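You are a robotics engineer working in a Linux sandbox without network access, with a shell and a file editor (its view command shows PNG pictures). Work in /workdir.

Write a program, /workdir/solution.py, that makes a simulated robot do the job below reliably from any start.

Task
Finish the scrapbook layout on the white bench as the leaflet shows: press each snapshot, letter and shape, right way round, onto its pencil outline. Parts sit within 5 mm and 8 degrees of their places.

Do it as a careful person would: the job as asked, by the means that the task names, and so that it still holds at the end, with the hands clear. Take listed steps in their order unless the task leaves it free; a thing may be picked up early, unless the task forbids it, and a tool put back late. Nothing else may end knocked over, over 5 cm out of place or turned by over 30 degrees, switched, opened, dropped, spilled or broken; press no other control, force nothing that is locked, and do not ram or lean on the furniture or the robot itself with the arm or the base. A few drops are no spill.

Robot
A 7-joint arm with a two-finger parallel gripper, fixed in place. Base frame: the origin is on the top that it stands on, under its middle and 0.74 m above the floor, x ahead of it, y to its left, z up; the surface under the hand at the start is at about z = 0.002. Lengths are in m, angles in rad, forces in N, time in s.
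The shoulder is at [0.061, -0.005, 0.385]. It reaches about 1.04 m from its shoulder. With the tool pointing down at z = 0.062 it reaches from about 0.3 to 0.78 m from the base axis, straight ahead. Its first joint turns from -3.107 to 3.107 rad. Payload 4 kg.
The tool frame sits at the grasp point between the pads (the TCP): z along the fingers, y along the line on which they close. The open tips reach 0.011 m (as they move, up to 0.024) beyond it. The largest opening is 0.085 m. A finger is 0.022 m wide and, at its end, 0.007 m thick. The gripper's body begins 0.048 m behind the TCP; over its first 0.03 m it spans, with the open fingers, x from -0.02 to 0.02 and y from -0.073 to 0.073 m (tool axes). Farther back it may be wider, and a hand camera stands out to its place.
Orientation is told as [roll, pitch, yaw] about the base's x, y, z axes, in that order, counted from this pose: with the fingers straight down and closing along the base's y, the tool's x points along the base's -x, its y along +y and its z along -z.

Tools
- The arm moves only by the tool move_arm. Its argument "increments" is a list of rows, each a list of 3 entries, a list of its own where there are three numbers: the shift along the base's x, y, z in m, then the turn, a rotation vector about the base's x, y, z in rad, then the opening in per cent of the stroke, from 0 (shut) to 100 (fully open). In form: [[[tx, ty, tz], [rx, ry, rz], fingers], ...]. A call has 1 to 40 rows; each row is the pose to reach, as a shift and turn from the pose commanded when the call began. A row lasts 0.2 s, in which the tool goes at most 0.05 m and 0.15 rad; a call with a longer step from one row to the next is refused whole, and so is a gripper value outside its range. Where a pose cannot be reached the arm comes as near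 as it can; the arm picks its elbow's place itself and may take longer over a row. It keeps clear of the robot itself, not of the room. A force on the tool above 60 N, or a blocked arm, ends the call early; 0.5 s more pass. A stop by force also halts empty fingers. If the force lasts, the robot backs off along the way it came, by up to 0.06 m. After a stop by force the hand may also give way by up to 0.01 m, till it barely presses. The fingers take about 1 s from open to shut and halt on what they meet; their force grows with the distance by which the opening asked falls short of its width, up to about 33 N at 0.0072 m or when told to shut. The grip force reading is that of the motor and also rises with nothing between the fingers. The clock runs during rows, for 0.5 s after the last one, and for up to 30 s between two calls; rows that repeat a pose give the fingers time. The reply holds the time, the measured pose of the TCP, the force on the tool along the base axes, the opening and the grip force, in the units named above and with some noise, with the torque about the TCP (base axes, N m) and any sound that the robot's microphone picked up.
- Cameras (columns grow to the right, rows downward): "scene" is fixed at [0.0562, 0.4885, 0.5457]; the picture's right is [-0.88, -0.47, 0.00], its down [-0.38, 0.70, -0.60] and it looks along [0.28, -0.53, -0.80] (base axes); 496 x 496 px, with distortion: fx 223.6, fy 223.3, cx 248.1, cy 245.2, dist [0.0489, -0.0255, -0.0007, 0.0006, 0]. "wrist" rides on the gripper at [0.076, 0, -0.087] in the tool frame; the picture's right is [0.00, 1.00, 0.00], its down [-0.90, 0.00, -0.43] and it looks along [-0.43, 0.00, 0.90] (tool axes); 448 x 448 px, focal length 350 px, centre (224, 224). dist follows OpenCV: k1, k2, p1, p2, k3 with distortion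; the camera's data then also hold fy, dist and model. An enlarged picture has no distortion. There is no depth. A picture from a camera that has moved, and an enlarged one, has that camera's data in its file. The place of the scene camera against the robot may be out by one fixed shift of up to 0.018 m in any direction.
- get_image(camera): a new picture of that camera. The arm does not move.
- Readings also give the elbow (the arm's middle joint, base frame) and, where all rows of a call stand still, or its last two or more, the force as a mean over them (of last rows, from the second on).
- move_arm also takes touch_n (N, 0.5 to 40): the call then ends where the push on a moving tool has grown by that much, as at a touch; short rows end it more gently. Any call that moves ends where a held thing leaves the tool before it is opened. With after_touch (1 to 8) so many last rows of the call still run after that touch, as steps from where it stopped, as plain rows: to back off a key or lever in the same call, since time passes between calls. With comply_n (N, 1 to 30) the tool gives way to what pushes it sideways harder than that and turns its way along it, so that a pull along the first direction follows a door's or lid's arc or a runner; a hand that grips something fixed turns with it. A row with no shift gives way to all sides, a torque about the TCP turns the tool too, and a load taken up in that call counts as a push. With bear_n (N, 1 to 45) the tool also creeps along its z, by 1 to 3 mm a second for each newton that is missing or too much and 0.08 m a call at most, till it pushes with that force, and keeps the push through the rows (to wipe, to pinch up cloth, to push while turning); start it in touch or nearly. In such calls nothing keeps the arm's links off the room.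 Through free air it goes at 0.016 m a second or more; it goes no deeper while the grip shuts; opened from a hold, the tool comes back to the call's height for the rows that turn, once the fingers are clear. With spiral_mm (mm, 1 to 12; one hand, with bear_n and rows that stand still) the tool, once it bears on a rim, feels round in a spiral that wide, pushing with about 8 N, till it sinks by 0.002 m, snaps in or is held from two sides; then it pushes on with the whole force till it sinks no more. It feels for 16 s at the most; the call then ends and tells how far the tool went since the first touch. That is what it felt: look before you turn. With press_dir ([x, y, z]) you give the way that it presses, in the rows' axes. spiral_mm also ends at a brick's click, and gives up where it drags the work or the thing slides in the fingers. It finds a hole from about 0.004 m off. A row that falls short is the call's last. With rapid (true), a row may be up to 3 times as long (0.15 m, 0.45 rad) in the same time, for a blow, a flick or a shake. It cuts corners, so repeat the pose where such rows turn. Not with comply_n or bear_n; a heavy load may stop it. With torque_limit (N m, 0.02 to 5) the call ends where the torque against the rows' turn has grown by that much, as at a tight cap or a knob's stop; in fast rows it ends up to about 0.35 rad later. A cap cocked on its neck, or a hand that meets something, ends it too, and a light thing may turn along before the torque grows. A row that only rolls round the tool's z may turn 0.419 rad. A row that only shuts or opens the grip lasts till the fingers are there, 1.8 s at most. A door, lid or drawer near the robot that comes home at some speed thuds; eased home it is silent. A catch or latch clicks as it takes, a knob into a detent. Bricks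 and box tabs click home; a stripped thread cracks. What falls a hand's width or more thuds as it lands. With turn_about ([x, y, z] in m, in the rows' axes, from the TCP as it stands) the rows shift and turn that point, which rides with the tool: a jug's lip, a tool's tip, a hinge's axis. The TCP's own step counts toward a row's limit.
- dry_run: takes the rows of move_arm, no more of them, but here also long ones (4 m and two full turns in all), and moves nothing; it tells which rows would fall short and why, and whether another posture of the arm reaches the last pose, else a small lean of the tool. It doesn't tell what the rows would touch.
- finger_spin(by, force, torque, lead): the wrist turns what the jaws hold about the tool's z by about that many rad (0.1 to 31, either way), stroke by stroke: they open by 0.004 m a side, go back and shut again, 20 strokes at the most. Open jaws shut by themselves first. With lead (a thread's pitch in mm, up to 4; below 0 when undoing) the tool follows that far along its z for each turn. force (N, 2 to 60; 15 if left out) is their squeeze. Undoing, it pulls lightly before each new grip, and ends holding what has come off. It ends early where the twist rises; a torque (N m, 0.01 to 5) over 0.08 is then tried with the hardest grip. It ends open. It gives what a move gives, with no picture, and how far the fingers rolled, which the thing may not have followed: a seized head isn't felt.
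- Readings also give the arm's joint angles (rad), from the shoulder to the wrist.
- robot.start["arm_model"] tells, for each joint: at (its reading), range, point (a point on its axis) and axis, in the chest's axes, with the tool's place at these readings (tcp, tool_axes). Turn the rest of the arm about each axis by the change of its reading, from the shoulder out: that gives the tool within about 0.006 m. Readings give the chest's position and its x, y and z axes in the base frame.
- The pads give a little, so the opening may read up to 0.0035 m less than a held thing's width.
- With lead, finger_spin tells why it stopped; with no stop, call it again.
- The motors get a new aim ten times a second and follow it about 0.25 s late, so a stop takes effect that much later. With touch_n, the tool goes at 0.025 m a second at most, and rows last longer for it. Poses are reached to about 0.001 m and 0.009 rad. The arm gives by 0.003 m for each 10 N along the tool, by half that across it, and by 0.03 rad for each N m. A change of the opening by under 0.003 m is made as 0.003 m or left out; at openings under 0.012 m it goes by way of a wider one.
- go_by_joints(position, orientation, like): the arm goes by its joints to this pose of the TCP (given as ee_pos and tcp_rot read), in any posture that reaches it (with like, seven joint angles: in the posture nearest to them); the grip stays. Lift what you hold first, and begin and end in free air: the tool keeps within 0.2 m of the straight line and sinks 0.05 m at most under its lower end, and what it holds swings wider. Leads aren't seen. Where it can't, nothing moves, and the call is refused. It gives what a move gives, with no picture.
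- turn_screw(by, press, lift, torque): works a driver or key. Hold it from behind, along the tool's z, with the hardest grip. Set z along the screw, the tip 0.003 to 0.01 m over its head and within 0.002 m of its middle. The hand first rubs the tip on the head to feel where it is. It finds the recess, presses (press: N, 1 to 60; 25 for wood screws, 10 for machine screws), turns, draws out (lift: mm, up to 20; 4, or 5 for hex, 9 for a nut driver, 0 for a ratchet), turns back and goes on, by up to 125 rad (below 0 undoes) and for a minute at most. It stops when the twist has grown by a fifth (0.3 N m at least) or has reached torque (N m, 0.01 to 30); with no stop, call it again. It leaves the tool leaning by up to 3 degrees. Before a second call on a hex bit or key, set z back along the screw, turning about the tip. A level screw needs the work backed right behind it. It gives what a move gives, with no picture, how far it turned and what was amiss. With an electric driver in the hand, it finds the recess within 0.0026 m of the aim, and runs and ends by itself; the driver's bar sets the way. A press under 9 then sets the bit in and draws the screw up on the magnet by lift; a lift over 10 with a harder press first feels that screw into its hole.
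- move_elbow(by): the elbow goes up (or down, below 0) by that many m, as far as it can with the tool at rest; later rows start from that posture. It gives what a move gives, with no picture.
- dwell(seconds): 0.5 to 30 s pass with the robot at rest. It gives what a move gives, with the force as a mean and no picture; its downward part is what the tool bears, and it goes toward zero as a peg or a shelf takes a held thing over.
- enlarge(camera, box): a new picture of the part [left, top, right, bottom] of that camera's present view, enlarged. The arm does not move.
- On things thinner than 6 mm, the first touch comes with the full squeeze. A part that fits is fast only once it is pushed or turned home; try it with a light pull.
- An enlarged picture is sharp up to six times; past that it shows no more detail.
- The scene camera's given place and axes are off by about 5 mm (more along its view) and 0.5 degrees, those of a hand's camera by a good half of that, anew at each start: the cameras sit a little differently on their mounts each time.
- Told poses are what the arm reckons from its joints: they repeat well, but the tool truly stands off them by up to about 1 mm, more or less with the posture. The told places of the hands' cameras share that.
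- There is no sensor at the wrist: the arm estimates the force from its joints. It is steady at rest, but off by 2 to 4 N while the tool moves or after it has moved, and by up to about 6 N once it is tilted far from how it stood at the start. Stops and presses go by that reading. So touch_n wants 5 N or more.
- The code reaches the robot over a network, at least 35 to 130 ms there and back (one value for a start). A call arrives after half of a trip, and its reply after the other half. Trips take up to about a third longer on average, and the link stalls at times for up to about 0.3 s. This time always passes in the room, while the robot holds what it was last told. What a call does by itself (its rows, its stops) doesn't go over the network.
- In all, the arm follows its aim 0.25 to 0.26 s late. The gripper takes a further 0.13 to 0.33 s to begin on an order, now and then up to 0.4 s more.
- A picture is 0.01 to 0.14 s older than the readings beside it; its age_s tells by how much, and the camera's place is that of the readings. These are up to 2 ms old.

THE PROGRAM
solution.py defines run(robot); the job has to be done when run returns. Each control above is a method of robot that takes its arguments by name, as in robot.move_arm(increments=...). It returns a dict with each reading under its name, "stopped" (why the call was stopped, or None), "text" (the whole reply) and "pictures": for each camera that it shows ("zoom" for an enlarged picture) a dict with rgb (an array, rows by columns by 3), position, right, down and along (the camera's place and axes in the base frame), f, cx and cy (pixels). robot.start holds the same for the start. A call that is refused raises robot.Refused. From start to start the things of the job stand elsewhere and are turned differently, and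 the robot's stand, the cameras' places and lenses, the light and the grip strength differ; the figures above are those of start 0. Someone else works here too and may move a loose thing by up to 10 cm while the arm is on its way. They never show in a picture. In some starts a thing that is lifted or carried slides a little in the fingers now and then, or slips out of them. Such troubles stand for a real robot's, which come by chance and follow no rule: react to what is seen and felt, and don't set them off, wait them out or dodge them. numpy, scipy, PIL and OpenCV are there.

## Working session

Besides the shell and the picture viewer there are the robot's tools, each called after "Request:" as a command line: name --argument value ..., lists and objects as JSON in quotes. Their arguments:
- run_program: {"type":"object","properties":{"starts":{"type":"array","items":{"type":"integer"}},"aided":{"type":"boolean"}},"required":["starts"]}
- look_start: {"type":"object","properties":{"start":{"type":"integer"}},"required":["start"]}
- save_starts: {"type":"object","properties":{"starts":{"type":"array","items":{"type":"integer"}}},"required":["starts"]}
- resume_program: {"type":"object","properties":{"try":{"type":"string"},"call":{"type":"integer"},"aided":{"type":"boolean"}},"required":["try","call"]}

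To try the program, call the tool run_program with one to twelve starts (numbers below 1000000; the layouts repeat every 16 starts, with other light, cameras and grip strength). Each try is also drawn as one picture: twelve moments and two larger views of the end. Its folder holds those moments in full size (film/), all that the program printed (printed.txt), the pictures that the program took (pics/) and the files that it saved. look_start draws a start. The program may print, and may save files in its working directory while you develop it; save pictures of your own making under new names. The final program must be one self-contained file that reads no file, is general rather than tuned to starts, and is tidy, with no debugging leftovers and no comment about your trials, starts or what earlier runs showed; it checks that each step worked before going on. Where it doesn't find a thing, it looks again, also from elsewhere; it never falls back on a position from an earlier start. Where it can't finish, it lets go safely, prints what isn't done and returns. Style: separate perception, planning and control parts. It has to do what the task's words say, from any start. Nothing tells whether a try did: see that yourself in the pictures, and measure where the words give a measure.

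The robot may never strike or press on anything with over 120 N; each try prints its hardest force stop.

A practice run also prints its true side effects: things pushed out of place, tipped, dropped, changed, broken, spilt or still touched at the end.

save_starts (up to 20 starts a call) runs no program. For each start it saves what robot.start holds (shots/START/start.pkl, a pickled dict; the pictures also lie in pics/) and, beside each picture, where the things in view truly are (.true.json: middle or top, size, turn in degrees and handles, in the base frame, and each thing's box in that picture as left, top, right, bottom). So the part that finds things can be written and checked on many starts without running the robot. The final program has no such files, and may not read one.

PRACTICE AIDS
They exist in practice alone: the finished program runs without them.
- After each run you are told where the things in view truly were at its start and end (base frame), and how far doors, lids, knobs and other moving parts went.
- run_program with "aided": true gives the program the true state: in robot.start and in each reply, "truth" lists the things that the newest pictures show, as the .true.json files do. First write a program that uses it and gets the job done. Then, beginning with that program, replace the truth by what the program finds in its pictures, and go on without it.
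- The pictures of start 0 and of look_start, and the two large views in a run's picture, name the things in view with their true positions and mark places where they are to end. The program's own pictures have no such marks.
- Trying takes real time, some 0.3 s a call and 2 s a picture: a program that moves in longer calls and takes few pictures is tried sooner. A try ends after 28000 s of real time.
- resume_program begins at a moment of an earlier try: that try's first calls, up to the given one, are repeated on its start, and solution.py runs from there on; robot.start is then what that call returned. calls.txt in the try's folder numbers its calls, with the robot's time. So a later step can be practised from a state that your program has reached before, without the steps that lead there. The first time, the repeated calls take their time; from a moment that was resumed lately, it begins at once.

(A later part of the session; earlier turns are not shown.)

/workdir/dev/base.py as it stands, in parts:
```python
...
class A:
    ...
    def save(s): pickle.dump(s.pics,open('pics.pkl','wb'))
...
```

```bash
cd /workdir && sed -n '418,520p' runs/008_start0/log.txt | cut -c1-215 | sed 's/ el \[.*\]  / /'
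```

```text
    sight letter P [0.4171 0.1065 0.0117 4.7029] like 0.96 share 0.99 dguess [-0.4 -1.   0.1 -0.2] err [ 0.1 -1.5  0.7 -0.5] tilt 0
    sight letter O [0.4169 0.146  0.0114 4.72  ] like 0.96 share 1.00 dguess [-0.9 -1.1 -0.2  0.7] err [-0.1 -1.   0.4  0.4] tilt 0
    sight letter R [0.4174 0.1876 0.0115 4.7143] like 0.95 share 0.90 dguess [-0.6  0.5 -0.1  0.4] err [ 0.4 -1.4  0.5  0.1] tilt 0
    sight letter P [0.4174 0.1887 0.0116 4.7128] like 0.82 share 0.66 dguess [-0.   1.   0.  -0.1] err [ 0.4 80.7  0.6  0. ] tilt 0
    sight letter O [0.4151 0.1843 0.0214 4.7136] like 0.34 share 0.23 dguess [-2.3 -3.4  9.9 -0. ] err [-1.9 37.3 10.4  0.1] tilt 0
    sight letter C [0.4149 0.1846 0.0203 4.8482] like 0.37 share 0.19 dguess [-2.5 -3.   8.8  7.7] err [ -3.1 -41.4   9.3   7.8] tilt 0
    sight letter N [0.4177 0.1875 0.01   4.7064] like 0.70 share 0.37 dguess [ 0.3 -0.1 -1.5 -0.4] err [214.7 177.5  -1.   -0.3] tilt 0
    sight letter U [0.4164 0.1851 0.0172 7.8511] like 0.69 share 0.52 dguess [ -1.1  -2.5   5.6 179.7] err [211.4 133.1   6.2 179.8] tilt 0
    sight letter F [0.4176 0.1899 0.0109 4.7103] like 0.70 share 0.60 dguess [ 0.1  2.2 -0.6 -0.2] err [214.6  98.9  -0.1  -0.1] tilt 0
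    sight letter C [0.4179 0.2246 0.0113 4.7172] like 0.90 share 0.91 dguess [-0.3 -2.5 -0.3  0.6] err [-0.1 -1.4  0.3  0.3] tilt 0
    sight letter P [0.4241 0.2284 0.008  4.2929] like 0.41 share 0.16 dguess [  6.2   3.7  -3.4 -24.3] err [  7.1 120.4  -3.  -24. ] tilt 0
    sight letter O [0.4178 0.2238 0.0118 4.7717] like 0.73 share 0.69 dguess [-0.2 -0.9  0.5  3.1] err [ 0.8 76.8  0.8  3.4] tilt 0
    sight letter R [0.4188 0.2273 0.0077 7.8385] like 0.39 share 0.17 dguess [  0.9   2.7  -3.7 178.8] err [  1.8  38.3  -3.3 179.1] tilt 0
    sight letter N [0.4148 0.2231 0.0195 4.4697] like 0.32 share 0.16 dguess [ -3.1  -1.5   8.2 -14.2] err [211.8 213.1   8.5 -13.9] tilt 0
    sight letter U [0.4182 0.2253 0.0091 4.8318] like 0.55 share 0.22 dguess [ 0.3  0.7 -2.2  6.6] err [213.2 173.3  -1.9   6.8] tilt 0
    sight letter F [0.413  0.2118 0.046  4.3261] like 0.37 share 0.15 dguess [ -4.9 -12.8  34.6 -22.4] err [210.  120.8  35.  -22.1] tilt 0
    sight letter N [0.2038 0.0108 0.0132 4.7076] like 0.95 share 0.80 dguess [ 0.1 -0.9  1.6  0. ] err [ 0.8  0.8  2.2 -0.3] tilt 0
    sight letter U [0.2058 0.0517 0.0123 4.7008] like 0.95 share 0.93 dguess [ 1.9  0.1  0.7 -0.4] err [ 0.8 -0.3  1.3 -0.7] tilt 0
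    sight letter P [0.2041 0.0493 0.0071 7.8179] like 0.56 share 0.47 dguess [ -1.7  -2.5  -5.2 178.6] err [-212.9  -58.7   -3.9  177.9] tilt 0
    sight letter O [0.2065 0.0518 0.0129 4.7095] like 0.68 share 0.30 dguess [0.8 0.  0.6 0.5] err [-210.5  -95.2    1.9   -0.2] tilt 0
    sight letter R [0.2022 0.0498 0.0017 7.8373] like 0.65 share 0.47 dguess [ -3.6  -2.  -10.5 179.7] err [-214.8 -139.2   -9.3  179. ] tilt 0
    sight letter C [0.205  0.05   0.0087 4.7165] like 0.60 share 0.27 dguess [-0.8 -1.8 -3.6  0.9] err [-213.  -176.    -2.3    0.2] tilt 0
    sight letter N [0.2055 0.0516 0.0115 4.6992] like 0.58 share 0.39 dguess [-0.3 -0.1 -0.8 -0.1] err [ 2.5 41.6  0.5 -0.8] tilt 0
    sight letter F [0.2046 0.0486 0.0086 7.8193] like 0.48 share 0.40 dguess [ -1.2  -3.2  -3.6 178.7] err [  1.6 -42.4  -2.4 178. ] tilt 0
    sight letter F [0.2042 0.091  0.0115 4.6982] like 0.95 share 0.99 dguess [ 0.1 -0.6 -0.1 -0.5] err [ 1.2 -0.   0.5 -0.8] tilt 0
> lay flower
> approach flower 
  #350 t504.2 n10 [0.3961, 0.345, 0.0914] [-0.002, -0.004, 3.138] F [1.0, 1.2, 1.1] w 0.0521 0.1 q [0.15, 1.33, -1.28, 1.71, -1.78, -1.26, 1.35] 
    sight flower [0.3966 0.3449 0.0176 4.7068] like 0.87 share 0.93 dguess [ 1.   0.3 -1.5 -0.1] err [ 0.6 -0.1 -1.4 -0.3] tilt 0
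> grasp flower grip 0 twist -7.85 lean 0.0
  #353 t506.0 n4 [0.3964, 0.3454, 0.0496] [-0.002, -0.002, 3.136] F [1.1, 0.7, 0.3] w 0.0521 0.1 q [0.16, 1.39, -1.22, 1.71, -1.72, -1.2, 1.32] 
  #354 t507.6 n5T [0.3968, 0.3453, 0.0354] [-0.002, -0.002, 3.136] F [-0.3, -0.5, 0.9] w 0.0521 0.1 q [0.17, 1.42, -1.21, 1.7, -1.68, -1.2, 1.32] 
  #355 t509.9 n3 [0.3968, 0.345, 0.0357] [0.004, 0.0, 3.136] F [0.0, 0.4, 2.0] w 0.0367 3.4 q [0.17, 1.42, -1.21, 1.7, -1.68, -1.2, 1.31] el [0.47, 0.06, 0.45] stopped in row 3: the held thing left the tool; the com
> carry flower grip 0 twist -7.85 lean 0.0 
  #356 t511.2 n4 [0.3963, 0.3452, 0.056] [0.002, 0.0, 3.136] F [2.1, 1.8, 0.3] w 0.0359 0.1 q [0.17, 1.38, -1.23, 1.71, -1.72, -1.22, 1.32] el [0.47, 0.06, 0.47] stopped in row 4: the held thing left the tool; the c
> survey 
  #357 t513.1 n6 [0.3984, 0.3447, 0.2313] [0.0, 0.296, 3.086] F [-0.9, 2.1, 0.8] w 0.0853 0.1 q [0.21, 1.0, -1.36, 1.82, -1.82, -1.39, 1.13] 
    sight flower [0.3968 0.3458 0.0183 4.7008] like 0.89 share 1.00 dguess [ 0.5  0.6  4.2 -0.3] err [ 0.8 -0.2 -0.7 -0.7] tilt 0
While laying the flower: stopped in row 4: the held thing left the tool; the commanded pose is now the measured one
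> let_go
  #360 t514.8 n3 [0.3984, 0.3447, 0.2308] [0.0, 0.296, 3.086] F [-1.0, 2.1, 0.8] w 0.0853 0.1 q [0.22, 1.0, -1.36, 1.82, -1.82, -1.39, 1.13] ['mean force: [-0.92, 2.1, 0.85]']
> lay flower
> approach flower 
  #361 t518.3 n12 [0.3969, 0.3457, 0.0908] [0.0, 0.002, -2.108] F [-0.2, -0.3, 1.0] w 0.0524 0.2 q [0.14, 1.38, -1.35, 1.71, -1.73, -1.32, 2.37] 
    sight flower [0.3966 0.346  0.0178 4.6994] like 0.86 share 0.91 dguess [-0.2  0.2 -0.6 -0.1] err [ 0.6  0.  -1.2 -0.7] tilt 0
> grasp flower grip 60 twist -6.81 lean 0.0
  #364 t520.2 n4 [0.3965, 0.346, 0.0506] [0.002, 0.004, -2.11] F [1.6, 1.0, 1.7] w 0.0524 0.1 q [0.15, 1.44, -1.3, 1.71, -1.66, -1.28, 2.34] 
  #365 t521.8 n5T [0.3969, 0.3461, 0.0355] [0.002, 0.002, -2.11] F [0.2, 0.9, 1.7] w 0.0524 0.1 q [0.16, 1.47, -1.27, 1.7, -1.64, -1.26, 2.34] 
  #366 t523.7 n3 [0.3969, 0.3461, 0.0357] [0.0, 0.004, -2.11] F [0.3, 0.9, 2.0] w 0.0359 2.8 q [0.15, 1.47, -1.27, 1.7, -1.64, -1.26, 2.34] ['mean force: [0.3, 0.84, 1.96]']
> carry flower grip 60 twist -6.81 lean 0.0 
  #367 t525.1 n4 [0.3964, 0.3461, 0.0563] [0.002, 0.004, -2.11] F [3.0, 0.4, 0.3] w 0.0359 2.4 q [0.15, 1.43, -1.29, 1.71, -1.68, -1.28, 2.35] 
  #368 t528.0 n11 [0.2044, 0.2104, 0.0565] [-0.003, -0.003, -2.101] F [2.8, 1.8, 0.4] w 0.0359 2.5 q [0.18, 1.42, -1.27, 2.46, -1.44, -1.26, 1.54] 
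    sight flower [0.2014 0.2049 0.0319 4.697 ] like 0.71 share 0.30 dguess [-2.7 -5.3 -6.2 -0.5] err [-2.6 -5.1 -8.1  0.1] tilt 1
  #370 t529.4 n3 [0.2041, 0.2105, 0.0367] [-0.003, -0.003, -2.101] F [1.2, 0.2, -0.8] w 0.0359 2.4 q [0.19, 1.46, -1.21, 2.46, -1.36, -1.25, 1.52] 
  #371 t531.3 n5T [0.2042, 0.2103, 0.0274] [-0.002, -0.003, -2.101] F [0.4, 1.8, 0.7] w 0.0365 2.2 q [0.19, 1.49, -1.19, 2.45, -1.32, -1.26, 1.52] el [0.47, 0.07, 0.43] stopped in row 5: the force on the tool change
  #372 t532.6 n3 [0.2042, 0.2103, 0.0273] [-0.002, -0.003, -2.101] F [0.4, 1.8, 0.1] w 0.0521 0.0 q [0.19, 1.49, -1.19, 2.45, -1.32, -1.26, 1.52] ['mean force: [0.38, 1.84, 0.13]']
  #373 t533.8 n3 [0.2038, 0.2097, 0.0422] [-0.003, -0.003, -2.101] F [1.6, 0.2, 0.6] w 0.0521 0.0 q [0.19, 1.44, -1.22, 2.46, -1.38, -1.25, 1.52] 
  #374 t535.3 n4 [0.2042, 0.2103, 0.0825] [0.004, -0.002, -2.103] F [1.3, 0.9, 1.6] w 0.0521 0.1 q [0.18, 1.34, -1.33, 2.47, -1.53, -1.24, 1.56] 
    sight flower [0.204  0.2097 0.0116 4.6972] like 0.94 share 0.84 dguess [-0.1 -0.5  1.4 -0.5] err [ 0.   0.7 -0.4  0.1] tilt 0
> press flower
  #376 t537.0 n2 [0.2033, 0.2099, 0.0603] [0.004, 0.002, -2.096] F [1.5, 0.6, 0.3] w 0.0 26.1 q [0.19, 1.4, -1.27, 2.47, -1.44, -1.25, 1.53] 
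  #377 t538.3 n3 [0.2038, 0.2098, 0.0441] [0.004, 0.002, -2.096] F [1.4, 1.8, 0.1] w 0.0 26.6 q [0.2, 1.43, -1.22, 2.47, -1.38, -1.25, 1.51] 
  #378 t539.5 n3 [0.204, 0.2098, 0.0443] [0.004, 0.002, -2.096] F [1.4, 1.9, 0.1] w 0.0 25.9 q [0.2, 1.43, -1.22, 2.47, -1.38, -1.25, 1.51] ['mean force: [1.41, 1.84, 0.11]']
  #379 t540.8 n3 [0.2039, 0.2098, 0.0442] [0.004, 0.002, -2.096] F [1.4, 1.8, 0.1] w 0.0 26.5 q [0.2, 1.43, -1.22, 2.47, -1.38, -1.25, 1.51] ['mean force: [1.37, 1.85, 0.09]']
  #380 t542.4 n5T [0.2044, 0.2099, 0.0354] [0.002, 0.002, -2.105] F [0.3, 1.8, 0.7] w 0.0 23.3 q [0.2, 1.46, -1.2, 2.46, -1.35, -1.26, 1.5] el [0.47, 0.07, 0.44] stopped in row 5: the force on the tool changed by as
  #381 t543.5 n2 [0.2044, 0.2099, 0.0354] [0.002, 0.002, -2.105] F [0.3, 1.7, 2.7] w 0.0 23.4 q [0.2, 1.46, -1.2, 2.46, -1.35, -1.26, 1.5] 
  #382 t544.9 n4 [0.2044, 0.2099, 0.0354] [0.002, 0.002, -2.105] F [0.2, 1.7, 2.7] w 0.0 23.1 q [0.2, 1.46, -1.2, 2.46, -1.35, -1.26, 1.5] ['mean force: [0.26, 1.68, 2.68]']
  #383 t546.0 n2 [0.2044, 0.21, 0.0352] [0.002, 0.002, -2.103] F [0.0, 1.2, 8.3] w 0.0 23.2 q [0.2, 1.46, -1.2, 2.46, -1.35, -1.26, 1.5] 
  #384 t547.4 n4 [0.2044, 0.21, 0.0352] [0.002, 0.002, -2.103] F [0.0, 1.3, 8.1] w 0.0 23.3 q [0.2, 1.46, -1.2, 2.46, -1.35, -1.26, 1.5] ['mean force: [0.04, 1.24, 8.18]']
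  #385 t548.6 n3 [0.2044, 0.2099, 0.0471] [-0.005, 0.0, -2.103] F [0.8, 1.5, 0.0] w 0.0 26.6 q [0.19, 1.42, -1.23, 2.46, -1.39, -1.24, 1.52] 
  #386 t550.1 n4 [0.2042, 0.2095, 0.0879] [-0.005, 0.0, -2.103] F [-1.6, 1.6, 0.6] w 0.0521 0.0 q [0.16, 1.32, -1.34, 2.47, -1.55, -1.23, 1.57] 
    sight flower [0.2045 0.2098 0.0117 4.6974] like 0.95 share 0.86 dguess [0.5 0.1 0.1 0. ] err [ 0.5 -0.2 -0.3  0.1] tilt 0
> lay heart
> approach heart 
  #388 t553.6 n11 [0.2445, 0.411, 0.09] [-0.005, -0.001, 3.138] F [0.2, 0.7, 0.4] w 0.0559 0.0 q [0.46, 1.33, -1.31, 1.83, -1.74, -1.25, 0.91] 
    sight heart [0.2377 0.4112 0.0187 4.7072] like 0.95 share 0.95 dguess [-0.2  0.1  0.2  0. ] err [ 0.7  0.2  0.7 -0.3] tilt 0
> grasp heart grip 0 twist -7.85 lean 0.0
  #391 t555.3 n3 [0.2444, 0.4117, 0.0502] [-0.007, -0.002, 3.14] F [1.2, 0.7, 0.2] w 0.0559 0.1 q [0.47, 1.4, -1.25, 1.83, -1.66, -1.21, 0.88] 
  #392 t557.0 n5T [0.2447, 0.4107, 0.0356] [0.002, 0.002, 3.139] F [0.6, 0.8, 0.4] w 0.0559 0.0 q [0.48, 1.42, -1.22, 1.82, -1.64, -1.2, 0.88] 
  #393 t559.2 n3 [0.2447, 0.4108, 0.0365] [0.0, 0.003, 3.139] F [1.6, 1.0, 0.8] w 0.0408 2.5 q [0.48, 1.42, -1.22, 1.82, -1.64, -1.2, 0.88] el [0.43, 0.18, 0.45] stopped in row 3: the held thing left the tool; the c
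> carry heart grip 0 twist -7.85 lean 0.0 
  #394 t560.5 n3 [0.2447, 0.4109, 0.0551] [0.0, 0.003, 3.139] F [0.7, 0.1, 0.5] w 0.0408 2.7 q [0.48, 1.38, -1.24, 1.83, -1.68, -1.21, 0.89] 
  #395 t564.9 n19 [0.4209, 0.0192, 0.0553] [0.002, 0.002, 3.138] F [1.7, 0.5, 0.2] w 0.0408 2.0 q [-0.67, 1.29, -1.16, 2.13, -1.61, -1.08, 1.74] 
    sight heart [0.4108 0.019  0.0336 4.7134] like 0.79 share 0.64 dguess [-3.1 -0.9 -4.6  0.4] err [-2.2 -0.  -3.4  0.1] tilt 0
  #397 t566.5 n3 [0.4206, 0.0207, 0.0363] [0.002, 0.002, 3.139] F [0.4, 0.1, 1.1] w 0.0408 2.9 q [-0.65, 1.32, -1.12, 2.12, -1.55, -1.06, 1.72] 
  #398 t568.3 n5T [0.421, 0.0198, 0.0277] [0.002, 0.002, 3.139] F [1.8, 0.7, 0.3] w 0.0408 2.4 q [-0.65, 1.34, -1.11, 2.12, -1.53, -1.06, 1.71] el [0.38, -0.25, 0.48] stopped in row 5: the force on the tool changed 
  #399 t569.6 n3 [0.421, 0.0199, 0.0277] [0.002, 0.002, 3.139] F [1.7, 0.8, 0.3] w 0.0564 0.1 q [-0.65, 1.34, -1.11, 2.12, -1.53, -1.06, 1.71] ['mean force: [1.77, 0.77, 0.34]']
  #400 t570.8 n3 [0.421, 0.0203, 0.0432] [-0.004, 0.0, 3.133] F [-0.2, 0.8, -0.1] w 0.0564 0.0 q [-0.66, 1.31, -1.13, 2.12, -1.58, -1.06, 1.73] 
  #401 t572.1 n3 [0.4206, 0.0196, 0.0827] [-0.002, 0.002, 3.135] F [1.0, -0.8, 0.1] w 0.0564 0.0 q [-0.68, 1.23, -1.21, 2.13, -1.69, -1.09, 1.78] 
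    sight heart [0.4136 0.0194 0.0126 4.7067] like 0.97 share 1.00 dguess [-0.3 -0.5  2.4  0. ] err [ 1.6 -0.6  1.6 -0.3] tilt 0
> press heart
  #403 t574.1 n2 [0.4134, 0.0197, 0.0614] [-0.002, 0.0, 3.135] F [0.2, 0.7, 0.1] w 0.0 24.7 q [-0.67, 1.26, -1.16, 2.15, -1.62, -1.06, 1.73] 
  #404 t575.4 n3 [0.4134, 0.0196, 0.0446] [-0.002, 0.0, 3.135] F [1.5, 2.0, 1.0] w 0.0 24.7 q [-0.66, 1.3, -1.13, 2.15, -1.57, -1.06, 1.71] 
  #405 t576.6 n3 [0.4136, 0.0194, 0.0448] [-0.002, 0.0, 3.133] F [1.6, 2.1, 1.0] w 0.0 24.2 q [-0.66, 1.3, -1.13, 2.15, -1.57, -1.06, 1.71] ['mean force: [1.58, 2.04, 1.04]']
  #406 t577.9 n3 [0.4135, 0.0194, 0.0448] [-0.002, 0.0, 3.133] F [1.6, 2.1, 1.1] w 0.0 24.1 q [-0.66, 1.3, -1.13, 2.15, -1.57, -1.06, 1.71] ['mean force: [1.59, 2.04, 1.05]']
  #407 t579.8 n5T [0.4136, 0.0196, 0.0348] [-0.002, 0.0, 3.135] F [0.6, -1.5, 1.0] w 0.0 24.1 q [-0.65, 1.32, -1.11, 2.14, -1.54, -1.05, 1.7] el [0.38, -0.26, 0.5] stopped in row 5: the force on the tool changed by 
  #408 t580.8 n2 [0.4138, 0.0196, 0.0347] [-0.002, 0.0, 3.133] F [0.5, -1.6, 3.0] w 0.0 22.8 q [-0.65, 1.32, -1.11, 2.14, -1.54, -1.05, 1.7] 
  #409 t582.3 n4 [0.4138, 0.0196, 0.0347] [-0.002, 0.0, 3.133] F [0.5, -1.6, 3.0] w 0.0 22.4 q [-0.65, 1.32, -1.11, 2.14, -1.54, -1.05, 1.7] ['mean force: [0.49, -1.61, 2.93]']
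  #410 t583.4 n2 [0.4138, 0.0196, 0.0346] [-0.002, 0.0, 3.135] F [-0.5, -1.9, 7.8] w 0.0 23.4 q [-0.65, 1.32, -1.11, 2.14, -1.54, -1.05, 1.7] 
  #411 t584.8 n4 [0.4138, 0.0196, 0.0346] [-0.002, 0.0, 3.133] F [-0.5, -1.8, 7.9] w 0.0 22.7 q [-0.65, 1.32, -1.11, 2.14, -1.54, -1.05, 1.7] ['mean force: [-0.46, -1.83, 7.88]']
  #412 t585.9 n2 [0.4138, 0.0196, 0.0346] [-0.002, 0.0, 3.133] F [-0.9, -2.0, 10.4] w 0.0 22.5 q [-0.65, 1.32, -1.11, 2.14, -1.54, -1.05, 1.7] 
  #413 t587.3 n4 [0.4138, 0.0198, 0.0346] [0.006, 0.0, 3.133] F [-0.8, -0.7, 10.6] w 0.0 22.7 q [-0.65, 1.32, -1.11, 2.14, -1.54, -1.05, 1.69] ['mean force: [-1.0, -0.79, 10.71]']
  #414 t588.8 n3 [0.4135, 0.0193, 0.045] [0.006, -0.002, 3.135] F [1.5, 1.0, 0.3] w 0.0 24.6 q [-0.65, 1.29, -1.12, 2.15, -1.57, -1.05, 1.7] 
```

```bash
cd /workdir && sed -n '520,800p' runs/008_start0/log.txt | grep -E 'sight heart|^>|While' | cut -c1-200; cat > dev/show.py <<'EOF'
import pickle,sys,numpy as np
from PIL import Image
S={n:(name,r,last) for n,name,r,last in pickle.load(open(sys.argv[1]+'/store.pkl','rb'))}
ims=[]
for n in sys.argv[2:]:
    p=list(S[int(n)][1]['pictures'].values())[0]['rgb']; ims.append(np.array(Image.fromarray(p).resize((448,448))))
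while len(ims)%3 and len(ims)>3: ims.append(np.zeros_like(ims[0]))
Image.fromarray(np.vstack([np.hstack(ims[i:i+3]) for i in range(0,len(ims),3)])).save('v/a.png')
EOF
grep -B1 -E 'sight (letter [PORCNUF]|flower|heart).*(like 0.[78])' runs/008_start0/log.txt | grep '^  #' | cut -c1-60 | head -20
```

```text
    sight heart [0.4136 0.0195 0.0128 4.7073] like 0.97 share 1.00 dguess [0.  0.1 0.2 0. ] err [ 0.6 -0.5  1.8 -0.3] tilt 0
> review 
    sight heart [0.4109 0.0226 0.0215 4.7101] like 0.96 share 0.92 dguess [-4.3  2.9 11.1  0.2] err [-2.1  2.6 10.5 -0.1] tilt 0
    sight heart [0.4133 0.0194 0.0135 4.7081] like 0.98 share 0.99 dguess [-0.3 -0.1  0.8  0. ] err [ 0.3 -0.6  2.5 -0.2] tilt 0
> lay heart
> approach heart 
    sight heart [0.4139 0.0195 0.0127 4.7084] like 0.97 share 1.00 dguess [ 0.6  0.1 -0.9  0. ] err [ 0.9 -0.5  1.7 -0.2] tilt 0
> grasp heart grip 0 twist -7.85 lean 0.0
> carry heart grip 0 twist -7.85 lean 0.0 
    sight heart [0.4098 0.0194 0.0322 4.7197] like 0.80 share 0.57 dguess [-4.1 -0.5 -5.9  0.8] err [-3.2 -0.6 -3.8  0.4] tilt 0
    sight heart [0.4137 0.0193 0.0123 4.705 ] like 0.97 share 1.00 dguess [-0.1 -0.6  2.2 -0.1] err [ 1.7 -0.7  1.3 -0.4] tilt 0
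> press heart
    sight heart [0.4138 0.0192 0.0126 4.7061] like 0.97 share 1.00 dguess [ 0.1 -0.2  0.3  0.1] err [ 0.8 -0.8  1.6 -0.4] tilt 0
> review 
    sight heart [0.4107 0.0232 0.0229 4.709 ] like 0.96 share 0.89 dguess [-4.5  3.7 12.5  0.2] err [-2.3  3.2 11.9 -0.2] tilt 0
    sight heart [0.4133 0.0195 0.0133 4.7077] like 0.98 share 0.99 dguess [-0.5  0.3  0.7  0.1] err [ 0.3 -0.5  2.3 -0.3] tilt 0
> lay heart
> approach heart 
    sight heart [0.4139 0.0193 0.0126 4.7063] like 0.98 share 1.00 dguess [ 0.5 -0.2 -0.7 -0.1] err [ 0.9 -0.7  1.6 -0.4] tilt 0
> grasp heart grip 0 twist -7.85 lean 0.0
> carry heart grip 0 twist -7.85 lean 0.0 
    sight heart [0.4103 0.019  0.0328 4.7165] like 0.80 share 0.62 dguess [-3.5 -0.9 -5.3  0.6] err [-1.7  0.  -3.2  0.2] tilt 0
    sight heart [0.4126 0.0193 0.0124 4.706 ] like 0.97 share 1.00 dguess [-1.3 -0.6  2.2 -0. ] err [ 1.6  0.3  1.4 -0.4] tilt 0
> press heart
    sight heart [0.4126 0.0193 0.0128 4.7074] like 0.97 share 1.00 dguess [0.  0.1 0.4 0.1] err [ 1.6 -0.7  1.8 -0.3] tilt 0
> review 
    sight heart [0.4095 0.0231 0.023  4.7067] like 0.96 share 0.88 dguess [-5.5  3.3 12.4 -0. ] err [-1.5  3.1 12.  -0.3] tilt 0
    sight heart [0.4122 0.0193 0.0132 4.7112] like 0.98 share 1.00 dguess [-0.5 -0.   0.4  0.2] err [ 1.2 -0.7  2.2 -0.1] tilt 0
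> withdraw
> let_go
  #129 t191.1 n17 [0.4169, 0.1134, 0.056] [0.003, 0.005, 1.5
  #157 t229.9 n12 [0.4173, 0.1475, 0.0561] [0.006, 0.0, -1.5
  #187 t270.5 n13 [0.4167, 0.1914, 0.0559] [-0.004, 0.0, -1.
  #214 t304.7 n10 [0.4176, 0.2268, 0.0555] [0.0, -0.001, -1.
  #266 t382.7 n16 [0.2024, 0.0174, 0.0583] [-0.002, 0.597, 1
  #295 t423.2 n18 [0.2024, 0.0557, 0.0591] [-0.002, 0.497, 1
  #322 t461.1 n17 [0.2033, 0.0983, 0.0586] [0.002, 0.4, 1.56
  #350 t504.2 n10 [0.3961, 0.345, 0.0914] [-0.002, -0.004, 3
  #357 t513.1 n6 [0.3984, 0.3447, 0.2313] [0.0, 0.296, 3.086
  #361 t518.3 n12 [0.3969, 0.3457, 0.0908] [0.0, 0.002, -2.1
  #368 t528.0 n11 [0.2044, 0.2104, 0.0565] [-0.003, -0.003, 
  #395 t564.9 n19 [0.4209, 0.0192, 0.0553] [0.002, 0.002, 3.
  #434 t621.9 n2 [0.4208, 0.0197, 0.0556] [0.002, 0.0, 3.137
  #471 t676.2 n2 [0.4207, 0.0192, 0.0553] [0.002, 0.002, 3.1
```

```bash
cd /workdir && python3 dev/show.py runs/008_start0 130 158 215 267 296 369 396 389 402
```

```text
(no output)
```

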